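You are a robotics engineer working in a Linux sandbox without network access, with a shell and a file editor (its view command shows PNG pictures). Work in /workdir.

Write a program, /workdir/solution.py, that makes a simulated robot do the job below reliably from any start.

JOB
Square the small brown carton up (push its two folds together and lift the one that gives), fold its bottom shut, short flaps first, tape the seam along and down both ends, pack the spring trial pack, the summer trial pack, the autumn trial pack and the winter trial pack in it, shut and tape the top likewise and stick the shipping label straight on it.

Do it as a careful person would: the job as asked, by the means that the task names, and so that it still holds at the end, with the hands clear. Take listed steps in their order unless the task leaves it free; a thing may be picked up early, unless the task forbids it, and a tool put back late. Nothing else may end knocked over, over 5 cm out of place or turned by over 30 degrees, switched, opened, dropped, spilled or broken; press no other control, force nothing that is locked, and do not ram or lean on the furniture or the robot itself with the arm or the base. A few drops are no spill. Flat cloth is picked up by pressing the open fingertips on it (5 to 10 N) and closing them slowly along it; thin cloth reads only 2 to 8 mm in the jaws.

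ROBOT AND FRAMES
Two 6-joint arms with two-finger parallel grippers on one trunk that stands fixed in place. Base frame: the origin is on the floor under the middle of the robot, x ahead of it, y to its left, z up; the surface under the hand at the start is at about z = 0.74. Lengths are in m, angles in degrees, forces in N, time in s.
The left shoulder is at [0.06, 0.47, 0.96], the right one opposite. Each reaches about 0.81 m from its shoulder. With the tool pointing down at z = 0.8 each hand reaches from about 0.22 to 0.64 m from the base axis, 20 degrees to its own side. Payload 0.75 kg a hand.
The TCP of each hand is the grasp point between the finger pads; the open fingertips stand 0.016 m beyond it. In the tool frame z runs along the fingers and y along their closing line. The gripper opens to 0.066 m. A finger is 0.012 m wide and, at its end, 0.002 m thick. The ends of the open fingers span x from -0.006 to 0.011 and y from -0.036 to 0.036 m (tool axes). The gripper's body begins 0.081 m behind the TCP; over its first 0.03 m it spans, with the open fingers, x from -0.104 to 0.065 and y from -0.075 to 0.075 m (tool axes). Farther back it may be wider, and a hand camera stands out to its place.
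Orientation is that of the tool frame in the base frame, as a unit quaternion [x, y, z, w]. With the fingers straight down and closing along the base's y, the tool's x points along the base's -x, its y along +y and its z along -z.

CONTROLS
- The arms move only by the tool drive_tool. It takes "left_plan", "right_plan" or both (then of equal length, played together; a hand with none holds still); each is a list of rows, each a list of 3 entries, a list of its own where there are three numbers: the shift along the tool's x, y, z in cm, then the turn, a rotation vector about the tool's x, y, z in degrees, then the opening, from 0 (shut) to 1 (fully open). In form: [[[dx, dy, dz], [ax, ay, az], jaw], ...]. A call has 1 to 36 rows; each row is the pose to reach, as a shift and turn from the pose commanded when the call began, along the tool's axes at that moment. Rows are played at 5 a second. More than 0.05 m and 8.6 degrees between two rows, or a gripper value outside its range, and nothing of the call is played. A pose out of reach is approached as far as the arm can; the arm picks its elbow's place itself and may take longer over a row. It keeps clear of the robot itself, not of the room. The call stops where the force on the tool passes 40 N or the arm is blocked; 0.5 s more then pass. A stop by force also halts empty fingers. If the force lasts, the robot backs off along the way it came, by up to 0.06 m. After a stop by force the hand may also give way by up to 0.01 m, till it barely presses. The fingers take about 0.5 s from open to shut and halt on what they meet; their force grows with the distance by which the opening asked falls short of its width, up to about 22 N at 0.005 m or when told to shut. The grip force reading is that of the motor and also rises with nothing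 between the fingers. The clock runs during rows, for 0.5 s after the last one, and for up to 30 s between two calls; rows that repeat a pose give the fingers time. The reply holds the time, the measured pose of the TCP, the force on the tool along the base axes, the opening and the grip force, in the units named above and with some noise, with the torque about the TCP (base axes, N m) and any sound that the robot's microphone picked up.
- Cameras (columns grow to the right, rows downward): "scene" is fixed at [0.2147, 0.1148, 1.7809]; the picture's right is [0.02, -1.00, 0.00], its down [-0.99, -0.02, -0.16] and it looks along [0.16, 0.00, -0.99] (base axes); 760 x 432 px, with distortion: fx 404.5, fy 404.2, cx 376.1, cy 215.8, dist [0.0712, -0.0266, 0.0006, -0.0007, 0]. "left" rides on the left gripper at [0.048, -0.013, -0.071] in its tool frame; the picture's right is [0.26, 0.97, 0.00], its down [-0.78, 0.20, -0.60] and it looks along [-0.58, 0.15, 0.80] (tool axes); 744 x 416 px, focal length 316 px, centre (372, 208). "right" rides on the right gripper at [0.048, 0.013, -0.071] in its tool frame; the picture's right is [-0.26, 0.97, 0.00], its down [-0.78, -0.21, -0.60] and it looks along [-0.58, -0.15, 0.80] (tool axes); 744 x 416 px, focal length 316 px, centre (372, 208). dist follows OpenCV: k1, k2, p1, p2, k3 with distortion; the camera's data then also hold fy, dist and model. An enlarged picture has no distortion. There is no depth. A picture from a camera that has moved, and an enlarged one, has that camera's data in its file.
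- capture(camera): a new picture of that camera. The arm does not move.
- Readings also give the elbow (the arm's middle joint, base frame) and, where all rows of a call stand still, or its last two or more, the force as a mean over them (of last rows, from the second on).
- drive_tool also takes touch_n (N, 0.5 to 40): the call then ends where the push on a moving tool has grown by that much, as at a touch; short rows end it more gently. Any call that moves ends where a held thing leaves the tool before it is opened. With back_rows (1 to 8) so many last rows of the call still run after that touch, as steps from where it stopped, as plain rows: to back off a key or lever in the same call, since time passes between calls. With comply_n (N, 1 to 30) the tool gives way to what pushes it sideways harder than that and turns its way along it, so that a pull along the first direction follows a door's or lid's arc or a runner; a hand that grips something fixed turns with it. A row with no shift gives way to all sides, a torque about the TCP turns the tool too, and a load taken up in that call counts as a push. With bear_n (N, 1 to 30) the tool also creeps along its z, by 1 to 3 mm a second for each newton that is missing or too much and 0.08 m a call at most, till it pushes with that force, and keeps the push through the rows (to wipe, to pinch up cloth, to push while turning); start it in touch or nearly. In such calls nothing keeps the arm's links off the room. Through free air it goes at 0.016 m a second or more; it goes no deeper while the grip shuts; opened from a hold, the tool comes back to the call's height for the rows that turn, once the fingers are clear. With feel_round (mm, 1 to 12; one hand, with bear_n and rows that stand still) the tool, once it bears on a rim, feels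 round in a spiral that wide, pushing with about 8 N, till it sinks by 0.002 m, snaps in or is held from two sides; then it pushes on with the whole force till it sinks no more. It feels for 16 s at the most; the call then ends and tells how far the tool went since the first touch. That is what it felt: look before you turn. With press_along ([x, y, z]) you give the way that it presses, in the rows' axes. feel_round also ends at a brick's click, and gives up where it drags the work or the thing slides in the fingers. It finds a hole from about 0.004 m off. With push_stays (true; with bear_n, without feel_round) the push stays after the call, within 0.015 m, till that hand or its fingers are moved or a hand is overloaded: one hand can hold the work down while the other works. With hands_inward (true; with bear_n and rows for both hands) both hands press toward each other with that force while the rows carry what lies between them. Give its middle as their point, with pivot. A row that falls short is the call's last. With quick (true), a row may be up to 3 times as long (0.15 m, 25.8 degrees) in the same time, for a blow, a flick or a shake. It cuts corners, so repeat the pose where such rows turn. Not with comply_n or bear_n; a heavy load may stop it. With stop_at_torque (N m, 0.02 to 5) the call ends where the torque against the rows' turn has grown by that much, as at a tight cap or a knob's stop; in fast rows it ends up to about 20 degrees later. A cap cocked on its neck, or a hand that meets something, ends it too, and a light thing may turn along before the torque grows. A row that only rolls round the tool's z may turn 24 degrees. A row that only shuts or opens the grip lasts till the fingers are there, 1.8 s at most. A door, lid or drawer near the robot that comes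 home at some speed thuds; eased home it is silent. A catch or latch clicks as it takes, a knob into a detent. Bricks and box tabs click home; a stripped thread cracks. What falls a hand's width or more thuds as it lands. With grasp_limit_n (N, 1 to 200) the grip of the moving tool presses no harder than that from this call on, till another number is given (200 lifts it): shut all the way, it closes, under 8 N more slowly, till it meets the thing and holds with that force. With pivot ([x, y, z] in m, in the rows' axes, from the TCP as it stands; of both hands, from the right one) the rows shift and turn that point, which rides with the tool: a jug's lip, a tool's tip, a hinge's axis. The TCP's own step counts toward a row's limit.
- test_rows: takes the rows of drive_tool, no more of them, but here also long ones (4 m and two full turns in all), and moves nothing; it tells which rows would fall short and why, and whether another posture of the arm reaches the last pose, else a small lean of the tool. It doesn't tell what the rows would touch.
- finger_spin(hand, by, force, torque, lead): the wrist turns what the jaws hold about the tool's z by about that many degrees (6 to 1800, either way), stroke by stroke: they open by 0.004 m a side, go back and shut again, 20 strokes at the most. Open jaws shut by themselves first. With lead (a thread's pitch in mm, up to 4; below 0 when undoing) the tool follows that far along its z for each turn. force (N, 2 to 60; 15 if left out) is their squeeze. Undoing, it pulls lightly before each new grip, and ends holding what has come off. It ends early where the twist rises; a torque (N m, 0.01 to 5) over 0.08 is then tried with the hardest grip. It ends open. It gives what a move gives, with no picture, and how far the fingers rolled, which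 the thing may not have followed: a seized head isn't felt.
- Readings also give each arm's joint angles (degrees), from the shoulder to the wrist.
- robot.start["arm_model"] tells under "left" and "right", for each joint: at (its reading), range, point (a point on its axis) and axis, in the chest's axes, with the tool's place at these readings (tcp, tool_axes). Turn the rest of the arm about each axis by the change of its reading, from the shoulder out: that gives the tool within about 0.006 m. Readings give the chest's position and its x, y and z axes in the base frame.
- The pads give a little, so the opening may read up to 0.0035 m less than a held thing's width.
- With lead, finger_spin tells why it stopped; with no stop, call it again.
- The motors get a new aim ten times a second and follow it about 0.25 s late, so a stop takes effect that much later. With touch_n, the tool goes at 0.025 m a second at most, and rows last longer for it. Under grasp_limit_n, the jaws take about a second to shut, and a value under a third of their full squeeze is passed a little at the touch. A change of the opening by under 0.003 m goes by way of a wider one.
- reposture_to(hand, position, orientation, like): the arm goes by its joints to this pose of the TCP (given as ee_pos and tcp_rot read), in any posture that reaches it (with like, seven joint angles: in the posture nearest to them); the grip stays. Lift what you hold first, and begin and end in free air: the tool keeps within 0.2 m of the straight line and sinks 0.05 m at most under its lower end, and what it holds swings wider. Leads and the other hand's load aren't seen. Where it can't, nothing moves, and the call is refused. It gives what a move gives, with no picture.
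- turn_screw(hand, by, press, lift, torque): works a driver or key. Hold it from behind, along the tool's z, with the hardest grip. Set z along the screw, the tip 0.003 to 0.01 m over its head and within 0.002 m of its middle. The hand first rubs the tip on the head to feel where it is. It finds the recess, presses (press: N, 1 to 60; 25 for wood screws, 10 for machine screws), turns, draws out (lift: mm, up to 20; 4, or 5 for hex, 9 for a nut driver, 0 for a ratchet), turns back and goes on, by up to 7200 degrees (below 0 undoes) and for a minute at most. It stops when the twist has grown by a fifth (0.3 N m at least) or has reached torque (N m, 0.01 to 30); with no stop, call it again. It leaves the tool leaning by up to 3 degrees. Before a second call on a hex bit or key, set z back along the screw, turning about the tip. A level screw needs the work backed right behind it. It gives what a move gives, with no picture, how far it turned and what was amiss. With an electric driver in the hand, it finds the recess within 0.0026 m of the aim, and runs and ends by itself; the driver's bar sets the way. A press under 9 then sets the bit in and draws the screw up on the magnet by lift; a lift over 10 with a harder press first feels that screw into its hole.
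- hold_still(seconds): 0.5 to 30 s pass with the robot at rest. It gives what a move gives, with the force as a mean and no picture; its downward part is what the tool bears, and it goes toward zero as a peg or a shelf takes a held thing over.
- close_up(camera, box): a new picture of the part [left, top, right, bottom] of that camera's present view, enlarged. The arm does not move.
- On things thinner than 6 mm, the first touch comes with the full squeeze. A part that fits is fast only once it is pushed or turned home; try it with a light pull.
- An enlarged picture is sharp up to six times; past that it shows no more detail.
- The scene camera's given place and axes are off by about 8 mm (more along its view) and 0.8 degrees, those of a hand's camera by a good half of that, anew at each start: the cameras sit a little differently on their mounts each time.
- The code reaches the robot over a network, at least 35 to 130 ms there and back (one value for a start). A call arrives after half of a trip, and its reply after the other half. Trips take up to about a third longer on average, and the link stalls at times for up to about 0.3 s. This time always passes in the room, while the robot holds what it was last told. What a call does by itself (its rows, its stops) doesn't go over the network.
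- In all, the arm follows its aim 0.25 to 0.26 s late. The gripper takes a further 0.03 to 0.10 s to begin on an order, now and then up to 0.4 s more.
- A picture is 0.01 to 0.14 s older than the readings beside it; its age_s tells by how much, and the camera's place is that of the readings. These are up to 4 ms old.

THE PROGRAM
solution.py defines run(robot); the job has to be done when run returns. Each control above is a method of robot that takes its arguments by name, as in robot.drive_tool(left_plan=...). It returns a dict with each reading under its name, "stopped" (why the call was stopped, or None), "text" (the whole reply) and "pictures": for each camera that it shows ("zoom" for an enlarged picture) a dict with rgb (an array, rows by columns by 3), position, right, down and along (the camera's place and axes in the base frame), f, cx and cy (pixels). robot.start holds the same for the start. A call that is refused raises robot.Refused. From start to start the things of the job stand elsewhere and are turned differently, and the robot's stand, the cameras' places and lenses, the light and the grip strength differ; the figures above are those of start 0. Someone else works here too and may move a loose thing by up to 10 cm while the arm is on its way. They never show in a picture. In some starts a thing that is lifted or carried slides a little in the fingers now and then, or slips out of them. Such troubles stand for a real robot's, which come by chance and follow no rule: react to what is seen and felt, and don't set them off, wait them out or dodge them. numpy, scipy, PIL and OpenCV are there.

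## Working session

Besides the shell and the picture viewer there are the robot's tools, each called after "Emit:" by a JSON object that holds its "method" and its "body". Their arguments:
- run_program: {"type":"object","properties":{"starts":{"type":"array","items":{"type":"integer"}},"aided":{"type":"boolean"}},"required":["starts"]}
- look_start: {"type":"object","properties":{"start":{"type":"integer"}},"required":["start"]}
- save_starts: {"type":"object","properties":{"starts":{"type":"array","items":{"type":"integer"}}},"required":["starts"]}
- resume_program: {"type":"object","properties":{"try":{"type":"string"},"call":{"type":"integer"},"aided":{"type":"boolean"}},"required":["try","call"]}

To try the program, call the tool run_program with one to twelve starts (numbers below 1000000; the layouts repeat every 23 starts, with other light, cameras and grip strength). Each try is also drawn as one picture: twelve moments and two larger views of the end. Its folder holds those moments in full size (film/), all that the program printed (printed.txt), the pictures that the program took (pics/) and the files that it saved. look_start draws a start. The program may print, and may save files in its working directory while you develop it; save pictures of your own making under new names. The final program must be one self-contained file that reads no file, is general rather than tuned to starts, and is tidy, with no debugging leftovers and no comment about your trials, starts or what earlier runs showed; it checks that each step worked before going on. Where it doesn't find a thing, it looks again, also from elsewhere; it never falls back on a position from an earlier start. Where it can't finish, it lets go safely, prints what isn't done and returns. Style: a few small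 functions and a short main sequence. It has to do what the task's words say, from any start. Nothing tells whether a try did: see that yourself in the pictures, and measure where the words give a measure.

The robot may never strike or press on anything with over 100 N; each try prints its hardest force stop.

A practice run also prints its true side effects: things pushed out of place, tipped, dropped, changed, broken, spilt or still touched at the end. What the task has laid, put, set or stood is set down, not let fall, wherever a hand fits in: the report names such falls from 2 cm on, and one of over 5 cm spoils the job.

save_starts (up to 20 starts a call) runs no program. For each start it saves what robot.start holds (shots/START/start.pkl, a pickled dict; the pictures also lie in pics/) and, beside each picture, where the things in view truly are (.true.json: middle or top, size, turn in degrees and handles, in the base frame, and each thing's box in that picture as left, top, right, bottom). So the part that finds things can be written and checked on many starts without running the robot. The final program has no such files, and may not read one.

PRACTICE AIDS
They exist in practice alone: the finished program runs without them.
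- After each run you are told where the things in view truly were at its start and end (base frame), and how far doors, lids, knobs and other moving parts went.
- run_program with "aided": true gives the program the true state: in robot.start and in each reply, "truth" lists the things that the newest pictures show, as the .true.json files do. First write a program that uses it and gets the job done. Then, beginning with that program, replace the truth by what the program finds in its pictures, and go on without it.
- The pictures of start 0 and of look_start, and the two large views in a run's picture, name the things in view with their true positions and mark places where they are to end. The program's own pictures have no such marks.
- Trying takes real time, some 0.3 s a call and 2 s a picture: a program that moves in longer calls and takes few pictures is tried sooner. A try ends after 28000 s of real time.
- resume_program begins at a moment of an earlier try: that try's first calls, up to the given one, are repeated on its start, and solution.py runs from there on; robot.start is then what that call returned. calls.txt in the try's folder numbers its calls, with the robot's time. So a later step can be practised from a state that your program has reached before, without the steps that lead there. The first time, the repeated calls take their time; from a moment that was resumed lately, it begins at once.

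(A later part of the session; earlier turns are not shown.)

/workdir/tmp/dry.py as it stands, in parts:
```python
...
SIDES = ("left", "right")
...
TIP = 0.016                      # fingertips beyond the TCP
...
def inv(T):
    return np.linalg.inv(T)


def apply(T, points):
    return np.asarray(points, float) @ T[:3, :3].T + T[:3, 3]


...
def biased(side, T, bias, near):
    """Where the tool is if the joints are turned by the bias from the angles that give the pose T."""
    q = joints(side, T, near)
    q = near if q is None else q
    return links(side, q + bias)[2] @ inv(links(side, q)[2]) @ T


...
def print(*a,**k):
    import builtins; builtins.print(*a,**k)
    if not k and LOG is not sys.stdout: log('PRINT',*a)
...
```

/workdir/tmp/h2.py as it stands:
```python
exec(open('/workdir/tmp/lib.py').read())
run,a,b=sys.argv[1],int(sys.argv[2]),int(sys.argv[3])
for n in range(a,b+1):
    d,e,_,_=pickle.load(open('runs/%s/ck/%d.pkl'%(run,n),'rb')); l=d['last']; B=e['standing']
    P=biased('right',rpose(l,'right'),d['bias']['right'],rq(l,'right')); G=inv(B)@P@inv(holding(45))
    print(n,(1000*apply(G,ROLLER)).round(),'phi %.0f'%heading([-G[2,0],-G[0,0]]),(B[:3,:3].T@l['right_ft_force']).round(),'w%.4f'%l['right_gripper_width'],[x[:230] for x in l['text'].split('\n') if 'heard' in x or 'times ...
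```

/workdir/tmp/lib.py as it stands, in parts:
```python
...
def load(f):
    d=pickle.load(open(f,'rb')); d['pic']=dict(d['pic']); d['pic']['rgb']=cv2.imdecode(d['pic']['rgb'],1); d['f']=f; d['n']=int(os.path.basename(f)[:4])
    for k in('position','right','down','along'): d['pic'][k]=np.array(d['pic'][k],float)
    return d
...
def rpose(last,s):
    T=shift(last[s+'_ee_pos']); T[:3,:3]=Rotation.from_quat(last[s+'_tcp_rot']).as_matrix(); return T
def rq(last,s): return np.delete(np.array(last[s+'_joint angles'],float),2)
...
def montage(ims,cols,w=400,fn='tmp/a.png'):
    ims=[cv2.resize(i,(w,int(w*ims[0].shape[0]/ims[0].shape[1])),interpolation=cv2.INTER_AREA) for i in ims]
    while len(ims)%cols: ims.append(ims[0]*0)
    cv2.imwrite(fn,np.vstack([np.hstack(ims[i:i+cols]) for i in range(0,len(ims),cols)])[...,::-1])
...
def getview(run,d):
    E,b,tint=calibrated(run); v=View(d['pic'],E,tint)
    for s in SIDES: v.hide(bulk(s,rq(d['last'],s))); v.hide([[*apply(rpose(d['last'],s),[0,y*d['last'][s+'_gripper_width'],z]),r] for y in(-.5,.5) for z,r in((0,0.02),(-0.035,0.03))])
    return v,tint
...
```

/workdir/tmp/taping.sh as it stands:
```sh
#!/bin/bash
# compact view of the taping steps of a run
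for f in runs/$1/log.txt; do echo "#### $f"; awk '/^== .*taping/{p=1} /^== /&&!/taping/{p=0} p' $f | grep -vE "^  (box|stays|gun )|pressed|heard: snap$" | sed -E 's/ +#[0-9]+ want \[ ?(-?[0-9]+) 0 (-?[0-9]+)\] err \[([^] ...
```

```bash
cd /workdir && tmp/taping.sh "095_start24[157]" | grep -vE "^@|half|round|down" | cut -c1-150; for k in 239 252 245; do echo "## $k"; sed -n '/== 8/,$p' runs/095_start$k/log.txt | cut -c1-150 | head -n 16; done
```

```text
#### runs/095_start241/log.txt
== 8 taping the bottom call 211 t 389.2
    grasp [-0.0088 -0.0039  0.0002] 0.0216
  held_gun #249 moved [ -1.   7. -29.] [0.2 9.4 2.2] err [ 5. -1. -3.] m0.90 0.5s
  LIMIT right -99.0 [0.1745 0.0627 1.1671] [ 97.  45.  28. -60. 103.  14.]
  LIMIT right -99.0 [0.1745 0.0628 1.1663] [ 96.  48.  19. -56. 104.  10.]
  #305 drive_tool:  | right hand out of reach, approached as far as the arm can: row 1 (row 1: the arm is stretched; short by 0.012 m and 1.0 degrees)
  LIMIT right -99.0 [0.2195 0.0227 1.218 ] [ 88.  31.  27. -40. 100.  15.]
PRINT tape seam: a pose is out of reach
    grasp [-0.0087 -0.0029  0.0011] 0.0219
  held_gun #347 moved [ -1.   8. -31.] [0.2 9.7 2.5] err [ 6.  1. -4.] m0.90 0.7s
  tape #########################################
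== 16 taping the top call 561 t 960.5
    grasp [-0.009  -0.004   0.0004] 0.0217
  held_gun #601 moved [ -1.   7. -28.] [0.2 9.3 2.2] err [ 5. -2. -3.] m0.88 0.6s
  #609 drive_tool:  | heard: snap, rip
  #617 drive_tool:  | heard: snap, rip
PRINT tape seam: the tape does not stick
    grasp [-0.0092 -0.0033  0.0007] 0.0217
  held_gun #667 moved [ -1.   6. -29.] [0.2 9.3 2. ] err [ 4. -2. -2.] m0.87 0.5s
  #676 drive_tool:  | heard: snap, rip
  #683 drive_tool:  | heard: snap, rip
PRINT tape seam: the tape does not stick
    grasp [-0.0094 -0.0035  0.0007] 0.0216
  #731 drive_tool: stopped in row 17 (right hand): the held thing left the tool; the commanded pose is now th | heard: thud
PRINT tape seam: the tape gun has slipped out of the fingers
GAVE UP taping the top the tape gun has slipped out of the fingers
#### runs/095_start245/log.txt
== 8 taping the bottom call 220 t 395.7
#### runs/095_start247/log.txt
== 8 taping the bottom call 227 t 393.6
    grasp [ 0.0044 -0.0011  0.    ] 0.0218
  held_gun #267 moved [1. 4. 4.] [-0.  -0.4  1.3] err [ 3. -1.  1.] m0.89 0.7s
  tape #########################################
## 239
== 8 taping the bottom call 236 t 417.6
  box #237 folded 0.353 0.002 -92 f[40 38] true [38, 39, 86, 87] w89 t90 err (-3 9 -0.5) m0.96 0.9s
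  box #239 folded 0.355 0.002 -92 f[37 42] true [38, 39, 86, 87] w89 t90 err (-2 9 -0.3) m0.95 0.7s
  box #246 folded 0.376 -0.112 -44 f[38 37] true [38, 38, 86, 86] w90 t90 err (-3 6 -0.9) m0.98 0.7s
  box #248 folded 0.376 -0.112 -44 f[39 37] true [38, 38, 86, 86] w90 t90 err (-2 5 -0.6) m0.98 0.7s
    pressed #253 0.380 -0.124 -38 [90, 41, 90, 90] [ 0  6 17] [-1 -4 15] 
  box #258 shut 0.375 -0.118 -33 f[88 89] true [76, 90, 90, 90] w87 t90 err (-0 12 0.2) m0.97 0.7s
  gun #262 0.550 -0.436 9 err (-5 4 1.1) m0.97 2.2s
  stays 0.92 [ 0.0038 -0.001   0.1899]
    grasp [-0.002  -0.0006  0.0011] 0.0218
  held_gun #274 moved [ -7.   1. -34.] [ 0.  16.1  0.2] err [ 3. -6.  5.] m0.71 0.6s
  LIMIT right -99.0 [ 0.6184 -0.2539  1.0495] [  9.  42.  28.  41.  93. -32.]
  #275 drive_tool:  | right hand out of reach, approached as far as the arm can: row 4 (row 4: the arm is stretched; short by 0.005 m and 1.0 degrees)
  LIMIT right -99.0 [ 0.6106 -0.2523  1.0656] [  9.  51.  16.  41. 100. -26.]
  LIMIT right -99.0 [ 0.6179 -0.2533  1.0496] [  9.  51.  16.  41. 100. -26.]
  #276 drive_tool:  | right hand out of reach, approached as far as the arm can: row 1 (row 1: the arm is stretched; short by 0.008 m and 4.0 degrees)
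## 252
== 8 taping the bottom call 212 t 390.3
  box #213 folded 0.387 -0.003 -90 f[40 38] true [40, 37, 86, 86] w90 t88 err (7 -1 -0.5) m0.95 0.8s
  box #215 folded 0.387 -0.002 -90 f[38 38] true [40, 37, 86, 86] w90 t88 err (7 0 -0.2) m0.96 0.7s
  box #222 folded 0.409 -0.125 -43 f[38 37] true [38, 37, 86, 86] w90 t90 err (9 -3 -0.3) m0.94 0.9s
  box #224 folded 0.406 -0.122 -44 f[38 39] true [38, 37, 86, 86] w90 t90 err (7 1 -0.7) m0.91 0.8s
    pressed #229 0.397 -0.128 -41 [90, 45, 90, 90] [ 5  3 15] [ 1 -4 16] 
  box #234 shut 0.400 -0.135 -35 f[52 87] true [52, 40, 90, 88] w88 t90 err (10 0 0.6) m0.90 1.0s
PRINT tape seam: the long flaps are not pressed flat
  box #241 folded 0.403 -0.134 -35 f[54 40] true [52, 39, 89, 88] w88 t90 err (10 -3 -0.3) m0.96 0.9s
  box #243 folded 0.402 -0.133 -35 f[85 40] true [52, 39, 89, 88] w88 t90 err (8 -2 -0.1) m0.96 0.7s
  box #250 folded 0.413 -0.117 -41 f[54 40] true [52, 39, 89, 88] w88 t90 err (9 -2 -0.4) m0.95 0.7s
  box #252 folded 0.411 -0.115 -42 f[56 42] true [52, 39, 89, 88] w88 t90 err (7 -0 -0.8) m0.92 0.8s
    pressed #256 0.393 -0.123 -35 [90, 40, 90, 90] [ 0  7 16] [ 0 -5 17] 
  box #261 shut 0.393 -0.141 -24 f[91 85] true [53, 90, 90, 90] w87 t90 err (8 1 0.5) m0.95 0.8s
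  gun #263 0.586 -0.483 16 err (11 -3 0.8) m0.94 1.4s
  stays 0.93 [0.007  0.0057 1.1   ]
## 245
== 8 taping the bottom call 220 t 395.7
  box #221 folded 0.342 -0.019 -92 f[42 46] true [39, 38, 86, 86] w90 t90 err (-1 1 -1.0) m0.94 0.6s
  box #223 folded 0.342 -0.021 -92 f[41 46] true [39, 38, 86, 86] w90 t90 err (-1 -0 -1.0) m0.94 1.0s
  box #230 folded 0.374 -0.117 -42 f[40 37] true [38, 38, 86, 86] w90 t90 err (-2 0 1.4) m0.93 1.2s
  box #232 folded 0.375 -0.118 -43 f[45 38] true [38, 38, 86, 86] w90 t90 err (-0 -0 0.2) m0.92 1.0s
    pressed #240 0.370 -0.125 -42 [90, 90, 90, 90] [ 2 -3 18] [ 3  1 17] 
  box #246 shut 0.369 -0.117 -42 f[50 95] true [90, 90, 90, 90] w90 t90 err (3 10 -1.1) m0.94 0.7s
PRINT tape seam: the long flaps are not pressed flat
  box #253 folded 0.344 -0.108 -50 f[59 52] true [52, 51, 87, 87] w90 t90 err (-1 1 0.8) m0.95 0.7s
  box #255 folded 0.344 -0.108 -50 f[60 52] true [52, 51, 87, 87] w90 t90 err (-1 2 0.8) m0.95 0.8s
  box #262 folded 0.373 -0.115 -41 f[74 50] true [51, 51, 87, 87] w90 t90 err (-1 0 0.7) m0.91 0.8s
  box #264 folded 0.375 -0.114 -43 f[73 54] true [51, 51, 87, 87] w90 t90 err (1 1 -1.0) m0.89 1.0s
    pressed #270 0.371 -0.119 -41 [90, 90, 90, 90] [ 0  3 15] [ 2 -1 16] 
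  box #275 shut 0.371 -0.116 -41 f[50 95] true [90, 90, 90, 90] w87 t90 err (3 9 -1.2) m0.95 0.8s
PRINT tape seam: the long flaps are not pressed flat
  box #282 folded 0.344 -0.105 -49 f[66 52] true [53, 52, 89, 89] w88 t90 err (-1 -0 0.2) m0.93 1.1s
```

```bash
cd /workdir && cat > tmp/pics.py <<'E'
exec(open('/workdir/tmp/lib.py').read())
# pics.py cols width run:n,n ...
ims=[]
for a in sys.argv[3:]:
    r,ns=a.split(':'); r=r.replace('_','_start')
    for n in ns.split(','):
        f=glob.glob('runs/%s/data/%04d_*'%(r,int(n)))
        if not f: print('none',r,n); continue
        im=load(f[0])['pic']['rgb'].copy(); cv2.putText(im,'%s #%s'%(r[9:],n),(4,24),0,.8,(255,255,0),2); ims.append(im)
montage(ims,int(sys.argv[1]),int(sys.argv[2]))
E
python3 tmp/pics.py 3 520 095_252:224,229,234 095_239:253,258 095_245:246; cat > tmp/h3.py <<'E'
exec(open('/workdir/tmp/lib.py').read())
# fingertips in the believed carton frame
run,a,b=sys.argv[1].replace('_','_start'),int(sys.argv[2]),int(sys.argv[3]); B=None
for n in range(a,b+1):
    d,e,_,_=pickle.load(open('runs/%s/ck/%d.pkl'%(run,n),'rb')); l=d['last']; B=e['standing'] if B is None else B; o=[]
    for s in (sys.argv[4:] or SIDES):
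        P=biased(s,rpose(l,s),d['bias'][s],rq(l,s))
        o+=[s[0],(1000*apply(inv(B)@P,TIP*Z)).round().astype(int),'aim',(1000*apply(inv(B)@d['aim'][s],TIP*Z)).round().astype(int),'F',(B[:3,:3].T@l[s+'_ft_force']).round().astype(int),'w%.0f'%(1000*l[s+'_gripper_width'])]
    print(n,re.sub(' +',' ',' '.join(map(str,o))))
E
python3 tmp/h3.py 095_252 224 233;  python3 tmp/h3.py 095_239 249 253; python3 tmp/h3.py 095_232 228 232
```

```text
224 l [-64 50 105] aim [-61 49 110] F [-6 2 -1] w0 r [ 34 -53 110] aim [ 34 -50 110] F [-2 -4 -2] w0
225 l [-64 50 61] aim [-65 50 60] F [ 0 -1 0] w0 r [ 32 -51 65] aim [ 30 -50 60] F [0 1 1] w0
226 l [-55 62 15] aim [-65 39 2] F [0 5 9] w0 r [ 31 -38 12] aim [ 30 -39 2] F [ 0 -3 8] w0
227 l [-54 69 9] aim [-67 40 -8] F [ 1 7 13] w0 r [ 31 -40 5] aim [ 30 -41 -4] F [ 1 -2 9] w0
228 l [-54 69 8] aim [-69 40 -12] F [ 1 6 15] w0 r [ 31 -40 4] aim [ 30 -43 -9] F [ 3 -2 16] w0
229 l [-54 69 8] aim [-69 40 -12] F [ 1 6 15] w0 r [ 31 -40 4] aim [ 30 -43 -9] F [ 3 -2 16] w0
230 l [-54 21 11] aim [-65 0 -2] F [ 0 4 10] w66 r [ 31 -39 4] aim [ 30 -43 -9] F [ 1 -1 14] w0
231 l [-53 22 10] aim [-68 1 -12] F [-1 4 17] w66 r [ 31 -39 4] aim [ 30 -43 -9] F [ 1 -2 15] w0
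232 l [-54 24 4] aim [-68 1 -12] F [ 2 4 11] w66 r [ 30 -41 79] aim [ 30 -40 90] F [ 0 0 -2] w0
233 l [-54 23 4] aim [-68 1 -12] F [ 1 3 11] w66 r [ 113 -316 102] aim [ 114 -317 103] F [1 1 2] w66
249 l [-65 51 63] aim [-65 50 60] F [ 0 -1 2] w0 r [ 33 -50 67] aim [ 30 -50 60] F [0 1 2] w0
250 l [-56 59 15] aim [-65 39 2] F [ 0 4 10] w0 r [ 33 -38 12] aim [ 30 -39 2] F [ 1 -3 8] w0
251 l [-56 66 6] aim [-67 40 -7] F [ 1 5 10] w0 r [ 33 -41 6] aim [ 30 -41 -4] F [ 1 -2 8] w0
252 l [-56 66 6] aim [-69 40 -14] F [-4 5 17] w0 r [ 33 -41 3] aim [ 30 -43 -10] F [ 2 -4 15] w0
253 l [-56 66 6] aim [-69 40 -14] F [-4 5 17] w0 r [ 33 -41 3] aim [ 30 -43 -10] F [ 2 -4 15] w0
228 l [-66 48 65] aim [-65 50 60] F [0 1 2] w0 r [ 32 -50 66] aim [ 30 -50 60] F [0 2 2] w0
229 l [-57 62 17] aim [-65 39 2] F [0 5 9] w0 r [ 31 -38 12] aim [ 30 -39 2] F [ 1 -2 7] w0
230 l [-56 66 9] aim [-67 40 -7] F [ 0 4 11] w0 r [ 31 -40 6] aim [ 30 -41 -4] F [ 1 -1 7] w0
231 l [-56 65 9] aim [-69 41 -14] F [ 1 5 16] w0 r [ 31 -40 4] aim [ 30 -43 -10] F [ 2 -3 16] w0
232 l [-56 65 9] aim [-69 41 -14] F [ 1 5 16] w0 r [ 31 -40 4] aim [ 30 -43 -10] F [ 2 -3 16] w0
```

View /workdir/tmp/a.png

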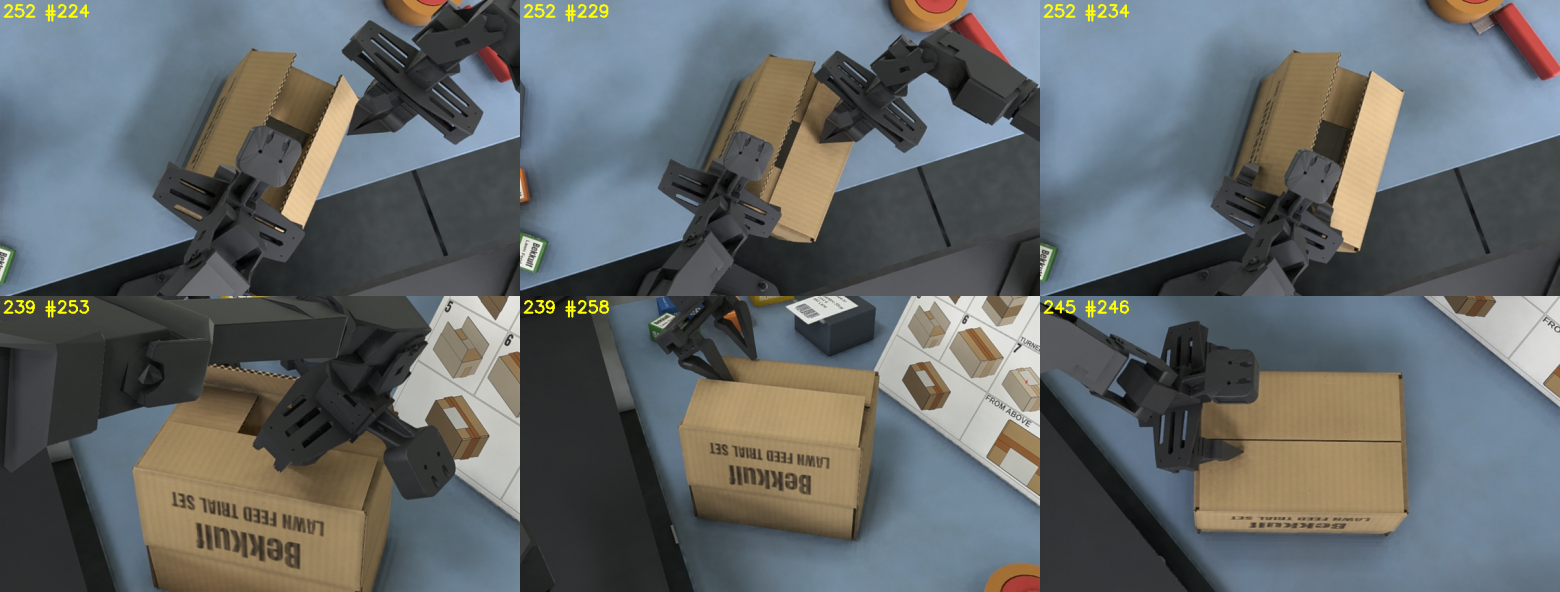

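```bash
cd /workdir && echo 240; sed -n '/== 7/,$p' runs/095_start240/log.txt | cut -c1-110 | head -n 14;  echo 236; sed -n '/== 10/,$p' runs/095_start236/log.txt | cut -c1-110 | head -n 8; echo 234; sed -n '/== 12/,$p' runs/095_start234/log.txt | cut -c1-110| head -n 7; echo 247;  sed -n '/== 13/,$p' runs/095_start247/log.txt | cut -c1-110| head -n 7; echo 235; sed -n '/== 17/,$p' runs/095_start235/log.txt | cut -c1-130| head -n 14; echo 233; sed -n '/== 5/,$p' runs/095_start233/log.txt | cut -c1-130| head -n 5; grep -h -E "  (edge|bias)" runs/095_start{233,234,247,236,235}/log.txt
```

```text
240
== 7 folding the bottom call 172 t 308.8
  box #173 open 0.357 -0.021 -87 f[-4  0] true [1, -1, -1, 0] w87 t90 err (8 6 1.3) m0.93 0.9s
  box #174 open 0.357 -0.022 -87 f[-4  0] true [1, -1, -1, 0] w87 t90 err (8 5 1.3) m0.94 0.8s
  box #176 open 0.357 -0.022 -87 f[-4  0] true [1, -1, -1, 0] w87 t90 err (8 5 1.4) m0.94 0.7s
    short #179 0.353 -0.027 -88 [-1, -2, 95, 106] [-1  1  6] [0 1 5] 
    tucked #182 0.358 -0.027 -88 [43, -1, 104, 86] [0 0 9] [-8 -4 21] 
    out #188 0.355 -0.032 -87 [17, 52, 86, 88] [ 0 -2  2] [1 1 1] 
    near #190 0.361 -0.028 -88 [71, 78, 89, 89] [ 1  2 12] [-7 -8 24] 
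  box #194 folded 0.364 -0.021 -87 f[-23  38] true [36, 39, 86, 86] w90 t90 err (5 7 1.4) m0.96 0.6s
PRINT fold flaps: the flaps have not stayed folded
  box #201 open 0.364 -0.020 -87 f[53 38] true [36, 39, 86, 86] w90 t90 err (5 8 1.2) m0.90 0.9s
  box #202 open 0.364 -0.020 -87 f[57 38] true [36, 39, 86, 86] w90 t90 err (5 8 1.3) m0.90 0.8s
  box #204 open 0.364 -0.020 -86 f[61 38] true [36, 39, 86, 86] w90 t90 err (5 7 1.8) m0.90 0.7s
    short #207 0.360 -0.035 -88 [33, 36, 106, 114] [-3  4 12] [0 2 4] 
236
== 10 opening the top call 437 t 756.4
  box #438 open 0.340 0.039 -87 f[-2  0] true [1, -1, 1, 0] w88 t90 err (4 -2 0.1) m0.97 0.7s
  box #440 open 0.340 0.040 -87 f[ 0 52] true [1, -1, 1, 0] w88 t90 err (3 -1 0.2) m0.97 1.0s
  box #445 open 0.346 0.039 -84 f[-4  0] true [-1, -1, 1, 0] w88 t90 err (4 -0 0.5) m0.98 0.8s
PRINT spread flap: the long flap has not stayed open
  box #452 open 0.346 0.037 -85 f[-4  0] true [-1, -1, 1, 0] w88 t90 err (4 -3 0.3) m0.97 0.9s
  box #454 open 0.345 0.043 -85 f[-4  1] true [-1, -1, 1, 0] w88 t90 err (3 4 0.0) m0.96 1.0s
  box #459 open 0.350 0.040 -83 f[-4  0] true [-1, -1, 1, 0] w88 t90 err (4 2 -0.9) m0.97 0.6s
234
== 12 packing the summer pack call 384 t 703.7
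  box #385 open 0.343 0.026 -89 f[ -4 -23] true [-1, -24, 0, 0] w87 t90 err (-0 -2 0.4) m0.93 0.8s
  pack #388 summer 0.359 0.266 3  err (-3 3 -0.4) tilt 0 m0.90 1.1s
  stays 0.91 [-0.0003  0.001   2.407 ]
PRINT pack: a finger has come down on the summer pack
  box #403 open 0.343 0.033 -89 f[ -4 -23] true [-1, -24, 1, 0] w87 t90 err (-0 5 0.2) m0.94 0.9s
  pack #406 summer 0.359 0.266 3  err (-3 3 -0.4) tilt 0 m0.90 0.8s
247
== 13 packing the autumn pack call 431 t 729.5
  box #432 open 0.322 0.038 -86 f[  1 -24] true [-1, -24, 1, 0] w87 t90 err (2 3 0.9) m0.90 0.9s
  pack #435 autumn 0.330 0.262 169  err (-1 2 0.9) tilt 0 m0.91 1.1s
  stays 0.93 [-0.0009 -0.0029  0.5911]
PRINT pack: a finger has come down on the autumn pack
  box #448 open 0.320 0.037 -86 f[  2 -26] true [-1, -24, 1, 0] w87 t90 err (0 2 0.8) m0.90 0.9s
  pack #451 autumn 0.330 0.261 169  err (-1 1 1.0) tilt 0 m0.91 0.9s
235
== 17 sticking the label on call 596 t 1000.1
  box #597 shut 0.390 -0.135 -42 f[89 89] true [90, 90, 90, 90] w89 t90 err (-0 4 0.6) m0.96 0.7s
  label #599 0.622 0.189 10 err (-3 5 0.2) m0.90 0.6s
  label #602 0.622 0.189 10 err (-3 5 0.1) m0.92 0.6s
    pinched #606 0.390 -0.139 -43 [90, 90, 90, 90] [-9  5 10] [ 1  0 -1] label [-0.046  0.397 -0.024] 53 0
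    hover #610 0.390 -0.139 -43 [90, 90, 90, 90] [-2  3  2] [ 0  0 -1] label [0.016 0.03  0.057] 0 36
    laid #612 0.390 -0.139 -43 [90, 90, 90, 90] [ 1 -2  2] [0 0 0] label [0.009 0.03  0.009] 0 6
    held #616 0.390 -0.138 -43 [90, 90, 90, 90] [ 1 -1  1] [ 2 -6 21] label [0.009 0.03  0.008] 0 5
    out #618 0.390 -0.138 -43 [90, 90, 90, 90] [ 4 -5  3] [ 3 -6 21] label [0.007 0.03  0.003] 1 5
    alone #620 0.390 -0.139 -43 [90, 90, 90, 90] [-12  22  12] [ 4 -6 20] label [0.008 0.03  0.003] 1 5
  #621 drive_tool: stopped in row 10 (right hand): the force on the tool passed its limit at 40 N (the readin | 
PRINT stick label: stopped in row 10 (right hand): the force on the tool passed its limit at 40 N (the readings are from after the
  box #629 shut 0.393 -0.141 -42 f[88 87] true [90, 90, 90, 90] w89 t90 err (1 2 1.8) m0.78 1.5s
  label #631 0.740 0.053 11 err (322 181 54.1) m0.54 0.5s
233
== 5 squaring the carton up call 92 t 198.6
  tube #94 0.499 -0.093 -92 a1 true a2 err (-0 3 0.5) m0.97 1.9s
  tube #96 0.499 -0.091 -92 a1 true a2 err (-0 5 0.5) m0.98 1.8s
PRINT square up: a pose is out of reach
  tube #104 0.498 -0.092 -93 a1 true a2 err (-1 4 0.4) m0.98 1.7s
  edge 0.198 cam [ 0.0802 -0.3519  2.1113] rest [ 0.2521 -0.5596]
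  bias left [-0.1  0.1 -0.2 -0.4  1.  -0.3]
  bias right [ 0.  -0.2  0.2  0.7 -0.4 -1.3]
  edge 0.248 cam [0.2351 0.023  1.7985] rest [ 0.2672 -0.43  ]
  bias left [ 0.8 -0.3  0.1 -3.1  1.1  1.9]
  bias right [ 1.  -0.3 -0.3 -1.1 -0.1 -5.3]
  edge 0.254 cam [ 0.2496 -0.1354  1.811 ] rest [ 0.2672 -0.43  ]
  bias left [-1.5 -0.1  0.2  2.9  0.6 -4. ]
  bias right [ 1.4 -0.1  0.2 -2.3 -2.   1.9]
  edge 0.202 cam [-0.118  -0.0054  2.1012] rest [ 0.2672 -0.43  ]
  bias left [ 0.9 -0.5 -0.  -2.1 -0.5  0.5]
  bias right [ 0.1 -0.4  0.  -0.2 -0.2  3.1]
  edge 0.196 cam [ 0.0223 -0.0211  1.7295] rest [ 0.2672 -0.43  ]
  bias left [ 0.9 -0.1  0.2 -3.9  1.2  3.1]
  bias right [ 0.4 -0.2  0.3  0.6 -1.3  1.1]
```

```bash
cd /workdir && python3 tmp/h3.py 095_236 440 443; echo; python3 tmp/h3.py 095_234 390 396 left;  python3 tmp/h3.py 095_247 437 442 left; echo; python3 tmp/h3.py 095_235 617 621; ls runs/095_start234/data | sed -n '/038[5-9]/p;/039/p' | tr '\n' ' '; python3 tmp/pics.py 3 520 095_240:194,201 095_236:440 095_234:391,385 095_235:620
```

```text
440 l [ -1 75 130] aim [ 1 77 140] F [-3 -3 -1] w66 r [ 7 -77 129] aim [ 1 -76 140] F [ 5 -4 -1] w66
441 l [ 0 75 45] aim [ 0 77 48] F [1 1 2] w66 r [ 1 -76 25] aim [ 0 -77 28] F [-1 0 1] w66
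442 l [ 26 102 24] aim [ 0 143 22] F [ -7 -15 12] w28 r [ 15 -82 19] aim [ 0 -122 28] F [-5 16 0] w28
443 l [-2 97 95] aim [ 0 99 120] F [ 1 2 -2] w52 r [ 3 -79 97] aim [ 0 -77 120] F [ 0 0 -2] w52

390 l [-218 26 -3] aim [-218 22 -6] F [ 1 -1 1] w66
391 l [-218 26 -3] aim [-218 22 -6] F [ 1 -1 1] w66
392 l [-215 23 -35] aim [-218 18 -40] F [1 1 2] w66
393 l [-216 22 -40] aim [-220 18 -45] F [ 0 -1 4] w66
394 l [-216 22 -40] aim [-221 17 -47] F [-1 -3 9] w66
395 l [-216 22 -40] aim [-223 17 -48] F [ 1 -1 8] w66
396 l [-206 28 -43] aim [-223 17 -48] F [ 0 -2 4] w66
437 l [-201 22 0] aim [-202 18 -6] F [0 0 2] w66
438 l [-201 22 0] aim [-202 18 -6] F [0 0 2] w66
439 l [-202 19 -37] aim [-202 16 -43] F [0 0 1] w66
440 l [-202 19 -42] aim [-202 15 -46] F [-1 1 2] w66
441 l [-195 20 -45] aim [-202 15 -46] F [ 1 -1 3] w66
442 l [-191 25 -45] aim [-195 20 -45] F [ 1 2 -1] w66

617 l [-69 32 14] aim [-77 24 12] F [ 6 -1 3] w12 r [34 29 1] aim [ 15 28 -10] F [ 6 -3 21] w40
618 l [-69 32 14] aim [-77 24 12] F [ 6 -1 3] w12 r [34 29 1] aim [ 15 28 -10] F [ 6 -3 21] w40
619 l [-114 28 -24] aim [-109 24 -24] F [-24 8 12] w0 r [35 29 1] aim [ 15 28 -10] F [ 8 -2 20] w40
620 l [-114 28 -24] aim [-109 24 -24] F [-24 8 12] w0 r [35 29 1] aim [ 15 28 -10] F [ 8 -2 20] w40
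621 l [-112 26 -25] aim [-112 26 -25] F [-2 1 1] w0 r [-1 33 2] aim [-1 33 2] F [ 0 -3 0] w40
0385_box_zoom.pkl 0386_obstacles_scene.pkl 0387_pack_scene.pkl 0388_pack_zoom.pkl 0391_pack_stays_left.pkl 
```

View /workdir/tmp/a.png

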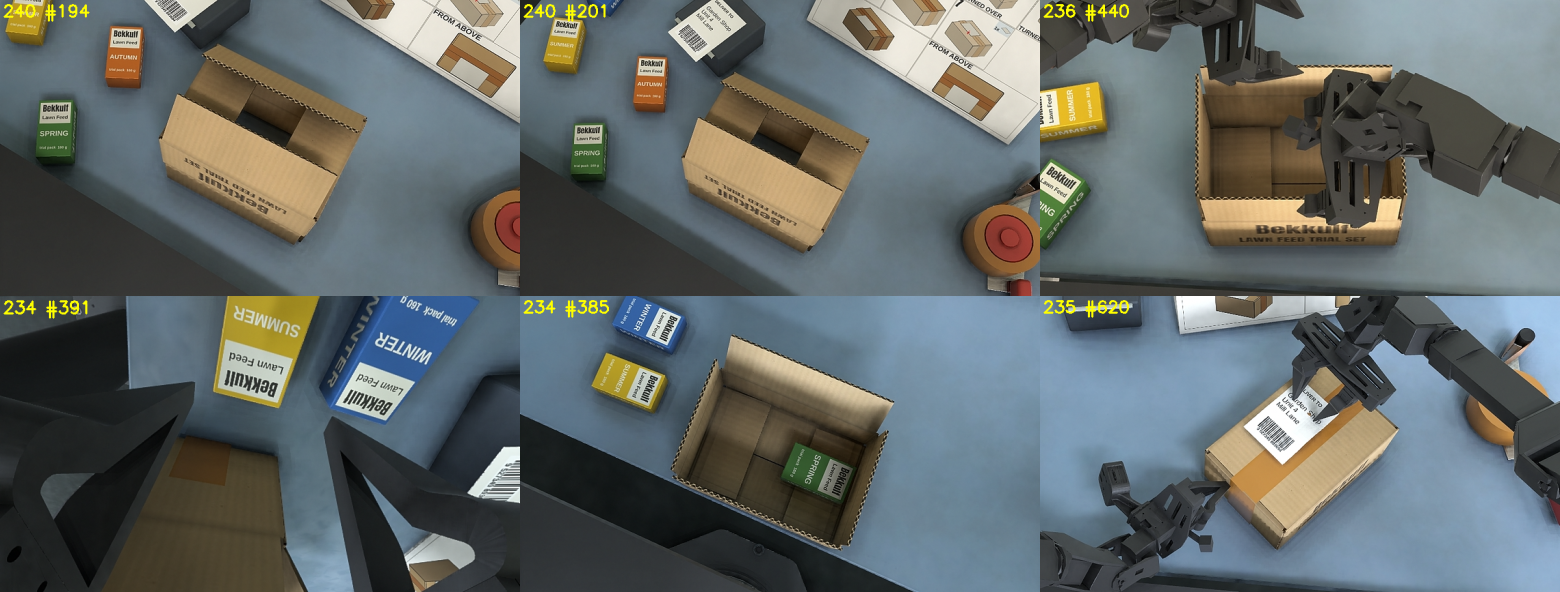

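```bash
cd /workdir && python3 tmp/h2.py 095_start235 296 312 | cut -c1-90; python3 tmp/h2.py 095_start234 295 303 | cut -c1-90; sed -n '/== 17/,$p' runs/095_start232/log.txt | cut -c1-130 | tail -n 9
```

```text
296 [-106.    8.   18.] phi -7 [ 2. -4. -1.] w0.0216 ['heard: rip']
297 [-126.    5.   34.] phi -26 [ 2. -4. -7.] w0.0216 []
298 [-155.    7.   10.] phi -58 [ 5. -5. -4.] w0.0216 []
299 [-156.    8.   -8.] phi -58 [-1.  0. -2.] w0.0216 []
300 [-153.    6.  -17.] phi -58 [-1.  1. -2.] w0.0216 []
301 [-153.    6.  -17.] phi -58 [-1.  1. -2.] w0.0216 []
302 [-118.    8.  -22.] phi -57 [-10.   5.  -5.] w0.0234 ['heard: rip']
303 [-117.    8.  -19.] phi -57 [-12.   5.  -7.] w0.0234 []
304 [-117.    8.  -19.] phi -57 [-12.   6.  -4.] w0.0234 []
305 [-114.    6.  -22.] phi -57 [-11.   5.  -3.] w0.0234 ['heard: rip']
306 [-114.    7.  -28.] phi -57 [-9.  3. -4.] w0.0234 []
307 [-114.    7.  -34.] phi -57 [-7.  2. -2.] w0.0234 []
308 [-113.    7.  -39.] phi -56 [-11.   3.  -2.] w0.0234 []
309 [-113.    7.  -39.] phi -56 [-9.  1. -5.] w0.0234 []
310 [-108.    8.  -28.] phi -57 [-7.  1. -7.] w0.0237 []
311 [-108.    8.  -11.] phi -57 [-7.  1. -7.] w0.0237 ['heard: rip']
312 [-108.    8.  -11.] phi -57 [-7.  1. -7.] w0.0237 ['heard: rip']
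295 [-150.    3.   -2.] phi -62 [-0. -0. -2.] w0.0218 []
296 [-150.    3.   -2.] phi -62 [-0. -0. -2.] w0.0218 []
297 [-117.    6.   -7.] phi -61 [-12.   5.  -5.] w0.0233 ['heard: rip']
298 [-117.    6.   -6.] phi -61 [-12.   5.  -6.] w0.0233 []
299 [-116.    6.   -6.] phi -61 [-12.   6.  -5.] w0.0233 []
300 [-115.    3.  -12.] phi -61 [-12.   5.  -4.] w0.0233 []
301 [-114.    3.  -15.] phi -60 [-10.   3.  -4.] w0.0233 ['heard: rip']
302 [-114.    4.  -22.] phi -60 [-6. -1. -2.] w0.0233 []
303 [-114.    4.  -27.] phi -60 [-9.  1. -2.] w0.0233 []
    rubbed #692 0.378 -0.135 -42 [90, 90, 90, 90] [-4  6  3] [-5 -4  0] label [0.006 0.026 0.   ] 0 0
    rubbed #694 0.378 -0.134 -42 [90, 90, 90, 90] [-3  4  2] [-4 -3  0] label [0.006 0.026 0.   ] 0 0
    rubbed #696 0.377 -0.134 -42 [90, 90, 90, 90] [-3  3  0] [-6 -4  1] label [0.006 0.027 0.   ] 0 0
  #697 drive_tool:  | left hand out of reach, approached as far as the arm can: row 2 (row 2: the arm would meet the robot's body;
  #698 drive_tool:  | left hand out of reach, approached as far as the arm can: row 2 (row 2: the arm would meet the robot's body;
    end #702 0.377 -0.134 -42 [90, 90, 90, 90] [ 3 -2  1] [2 1 2] label [0.006 0.027 0.   ] 0 0
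  box #704 shut 0.383 -0.131 -41 f[88 88] true [90, 90, 90, 90] w89 t90 err (6 2 0.7) m0.74 1.1s
PRINT The label lies 0.5 degrees off the carton's length.
FINISHED call 705 t 1184.9
```

```bash
cd /workdir; wc -l src/*.py; cat b.sh bx.sh d.sh; cat src/core.py
```

```text
   60 src/aided.py
  205 src/core.py
  124 src/dev.py
   78 src/dev0.py
  487 src/eye.py
  833 src/job.py
  141 src/rig.py
   16 src/things.py
 1944 total
#!/bin/bash
# build solution.py for an experiment: b.sh 'job(robot,...)'
cd /workdir; rm -f tmp/counter; cat src/core.py src/things.py src/rig.py $(ls src/eye.py 2>/dev/null) src/job.py src/dev.py src/aided.py > solution.py; printf "def run(robot):\n    guarded(lambda: $1)\n" >> solution.py; python3 -m py_compile solution.py && date
#!/bin/bash
# build with an extra experiment file: bx.sh file 'call'
cd /workdir; rm -f tmp/counter; cat src/core.py src/things.py src/rig.py $(ls src/eye.py 2>/dev/null) src/job.py src/dev.py src/aided.py $1 > solution.py; printf "def run(robot):\n    guarded(lambda: $2)\n" >> solution.py; python3 -m py_compile solution.py && date
#!/bin/bash
cd /workdir; cat src/core.py src/things.py src/rig.py $(ls src/eye.py 2>/dev/null) src/job.py src/dev.py > tmp/dry.py; echo "$1" >> tmp/dry.py; python3 tmp/dry.py
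import re

import cv2
import numpy as np
from scipy.optimize import least_squares
from scipy.spatial.transform import Rotation

SIDES = ("left", "right")
TABLE = 0.74
TIP = 0.016                      # fingertips beyond the TCP
JAW = 0.066                      # widest opening
LIMITS = np.array([[-175, 175], [-104, 70], [2, 178], [-175, 175], [-105, 126], [-175, 175]], float)
UPPER, CRANK, FORE, HAND = 0.3059, 11.23, 0.3, 0.2
X, Y, Z = np.eye(3)
STIFF = np.radians([68, 320, 300, 120, 200, 1000])       # of the joints, in N m per degree
EASY = np.array([0, 0, 90, 0, 60, 0.0])


class Failed(Exception):
    """A step of the job cannot be done."""


class Stopped(Failed):
    """A move has ended early."""


class Slipped(Failed):
    """What a hand carried has left it."""


# ---------------------------------------------------------------- geometry

def unit(v):
    v = np.asarray(v, float)
    return v / np.linalg.norm(v)


def wrap(a, period=360.0):
    return (a + period / 2) % period - period / 2


def sind(a):
    return np.sin(np.radians(a))


def cosd(a):
    return np.cos(np.radians(a))


def heading(v):
    return float(np.degrees(np.arctan2(v[1], v[0])))


def shift(*p):
    T = np.eye(4)
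    T[:3, 3] = p[0] if len(p) == 1 else p
    return T


def turn(axis, angle, about=(0, 0, 0)):
    T = np.eye(4)
    T[:3, :3] = cv2.Rodrigues(unit(axis) * np.radians(angle))[0]
    T[:3, 3] = np.asarray(about, float) - T[:3, :3] @ about
    return T


def rotvec(T):
    return Rotation.from_matrix(T[:3, :3]).as_rotvec(degrees=True)


def twist(v):
    """Pose from a shift (m) and a rotation vector (degrees)."""
    T = shift(v[:3])
    T[:3, :3] = cv2.Rodrigues(np.radians(np.asarray(v[3:6], float)))[0]
    return T


def inv(T):
    return np.linalg.inv(T)


def apply(T, points):
    return np.asarray(points, float) @ T[:3, :3].T + T[:3, 3]


def tool(p, z, x=None, y=None):
    """Pose at p with its z axis along z and its x (or y) axis as near as may be to the one given."""
    z = unit(z)
    y = unit(np.cross(z, x)) if y is None else unit(np.cross(z, np.cross(y, z)))
    T = shift(p)
    T[:3, :3] = np.column_stack([np.cross(y, z), y, z])
    return T


def finger(p, toward, lean, roll=0.0):
    """Fingertips at p, pointing down and leaning toward a heading; at no roll the hand's camera is underneath."""
    return shift(p) @ turn(Z, toward) @ turn(Y, 180 - lean) @ turn(Z, roll) @ shift(0, 0, -TIP)


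def place(x, y, yaw=0.0, z=TABLE):
    return shift(x, y, z) @ turn(Z, yaw)


def numbers(T):
    return [T[0, 3], T[1, 3], heading(T[:3, 0])]


def lifted(T, height):
    return shift(0, 0, height) @ T


def close(A, B, distance, angle):
    return np.linalg.norm(A[:2, 3] - B[:2, 3]) < distance and abs(wrap(heading(A[:3, 0]) - heading(B[:3, 0]))) < angle


# -------------------------------------------------------------- kinematics

def mirror(side):
    return 1.0 if side == "right" else -1.0


def shoulder(side):
    return np.array([0.06, -0.47 * mirror(side), 0.96])


def links(side, q):
    """Frames of the elbow, the wrist and the TCP for joint angles q."""
    s = mirror(side)
    elbow = shift(shoulder(side)) @ turn(Z, s * q[0]) @ turn(Y, q[1]) @ shift(UPPER * sind(CRANK), 0, UPPER * cosd(CRANK))
    wrist = elbow @ turn(Y, q[2] - 90) @ shift(FORE, 0, 0) @ turn(X, s * q[3]) @ turn(Y, q[4])
    return elbow, wrist, wrist @ turn(X, s * q[5]) @ shift(HAND, 0, 0) @ turn(Y, 90)


def joints(side, T, near):
    """Joint angles for the pose T that continue from the angles near; None if it is too far away."""
    s = mirror(side)
    w = T[:3, 3] - HAND * T[:3, 2] - shoulder(side)
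    d = np.linalg.norm(w)
    if not 0.05 < d < UPPER + FORE - 0.002:
        return None
    yaw = heading(w)
    lean = heading([w[2], np.hypot(w[0], w[1])]) - np.degrees(np.arccos((UPPER**2 + d * d - FORE**2) / (2 * UPPER * d)))
    pitch = lean + 90 - np.degrees(np.arccos((UPPER**2 + FORE**2 - d * d) / (2 * UPPER * FORE)))
    M = turn(Y, -pitch) @ turn(Z, -yaw) @ T @ turn(Y, -90)
    a, b, c = heading([-M[2, 0], M[1, 0]]), np.degrees(np.arccos(np.clip(M[0, 0], -1, 1))), heading([M[0, 2], M[0, 1]])
    options = [np.array([s * yaw, lean - CRANK, pitch + 90 - lean + CRANK,
                         near[3] + wrap(s * a + k - near[3]), -b if k else b, near[5] + wrap(s * c + k - near[5])])
               for k in (0, 180)]
    return min(options, key=lambda q: np.abs(q - near).sum())


def posture(side, T, flipped=False):
    """Joint angles for the pose T with the wrist bent the usual way, or the other way."""
    q = joints(side, T, np.zeros(6))
    if q is not None and (q[4] < 0) != flipped:
        q[3:] = wrap(q[3] + 180), -q[4], wrap(q[5] + 180)
    return q


def margin(q):
    """Degrees to the nearest joint limit."""
    return -99.0 if q is None else float(min((q - LIMITS[:, 0]).min(), (LIMITS[:, 1] - q).min()))


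def yielding(side, q, force, point=(0, 0, 0)):
    """By how many degrees the soft joints have to be aimed off for a point of the tool to exert this force."""
    J = np.array([apply(links(side, q + d)[2], point) - apply(links(side, q)[2], point) for d in 0.01 * np.eye(6)]) / 0.01
    return np.degrees(J) @ force / STIFF


def give(side, q, force):
    """How far the aim has to lie beyond the TCP for the soft arm to exert this force."""
    return 100 * (links(side, q + yielding(side, q, force) / 100)[2] - links(side, q)[2])[:3, 3]


def biased(side, T, bias, near):
    """Where the tool is if the joints are turned by the bias from the angles that give the pose T."""
    q = joints(side, T, near)
    q = near if q is None else q
    return links(side, q + bias)[2] @ inv(links(side, q)[2]) @ T


def between(A, B, step, angle, count=None):
    """Poses from A (left out) to B: a straight line, the fingers swinging the shortest way while they roll."""
    axis = np.cross(A[:3, 2], B[:3, 2])
    swing = heading([A[:3, 2] @ B[:3, 2], np.linalg.norm(axis)])
    axis = axis if swing > 1e-6 else X
    roll = heading((turn(axis, swing) @ A)[:3, :3].T @ B[:3, 0])
    n = count or int(max(1, np.ceil(np.linalg.norm(B[:3, 3] - A[:3, 3]) / step), np.ceil(np.hypot(swing, roll) / angle)))
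    poses = []
    for t in np.arange(1, n + 1) / n:
        T = turn(axis, swing * t) @ A @ turn(Z, roll * t)
        T[:3, 3] = A[:3, 3] + t * (B[:3, 3] - A[:3, 3])
        poses.append(T)
    return poses


def follow(side, poses, q):
    """The least margin to the joint limits along the poses, and the joint angles at their end."""
    worst = 99.0
    for T in poses:
        p = joints(side, T, q)
        worst = min(worst, margin(p))
        q = q if p is None else p
    return worst, q
```

```bash
cd /workdir; cat src/things.py
```

```text
# ------------------------------------------------------------------ things

LENGTH, WIDTH, HEIGHT, FLAP, BOARD = 0.22, 0.15, 0.101, 0.075, 0.0035
HINGE = (0.1118, 0.0768)               # from the carton's middle to the hinges of its short and its long flaps
UPRIGHT, UPSIDE_DOWN = HEIGHT + 0.004, HEIGHT + FLAP + 0.001       # heights of the upper hinges, where the carton's frame is
OPEN, FOLDED, SHUT = "open", "folded", "shut"
PACKS = ("spring", "summer", "autumn", "winter")
PACK = np.array([0.052, 0.09, 0.04])
LABEL = (0.114, 0.076)
FEEDER = np.array([0.145, 0.125, 0.075])
BODY = np.array([[x, y * side, z] for side in (-1, 0, 1) for x, y, z in (                # corners of the gripper's body
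    (0.015, 0.075, -0.068), (-0.015, 0.075, -0.068), (0.068, 0.03, -0.065), (0.045, 0.03, -0.05), (-0.104, 0.02, -0.09), (-0.06, 0.02, -0.09))])
HANDLE, ROLLER = np.array([-0.078, -0.024, 0]), np.array([0.106, -0.06, 0])     # from the middle of the gun's roll
GUN_WEIGHT = 5.0
```

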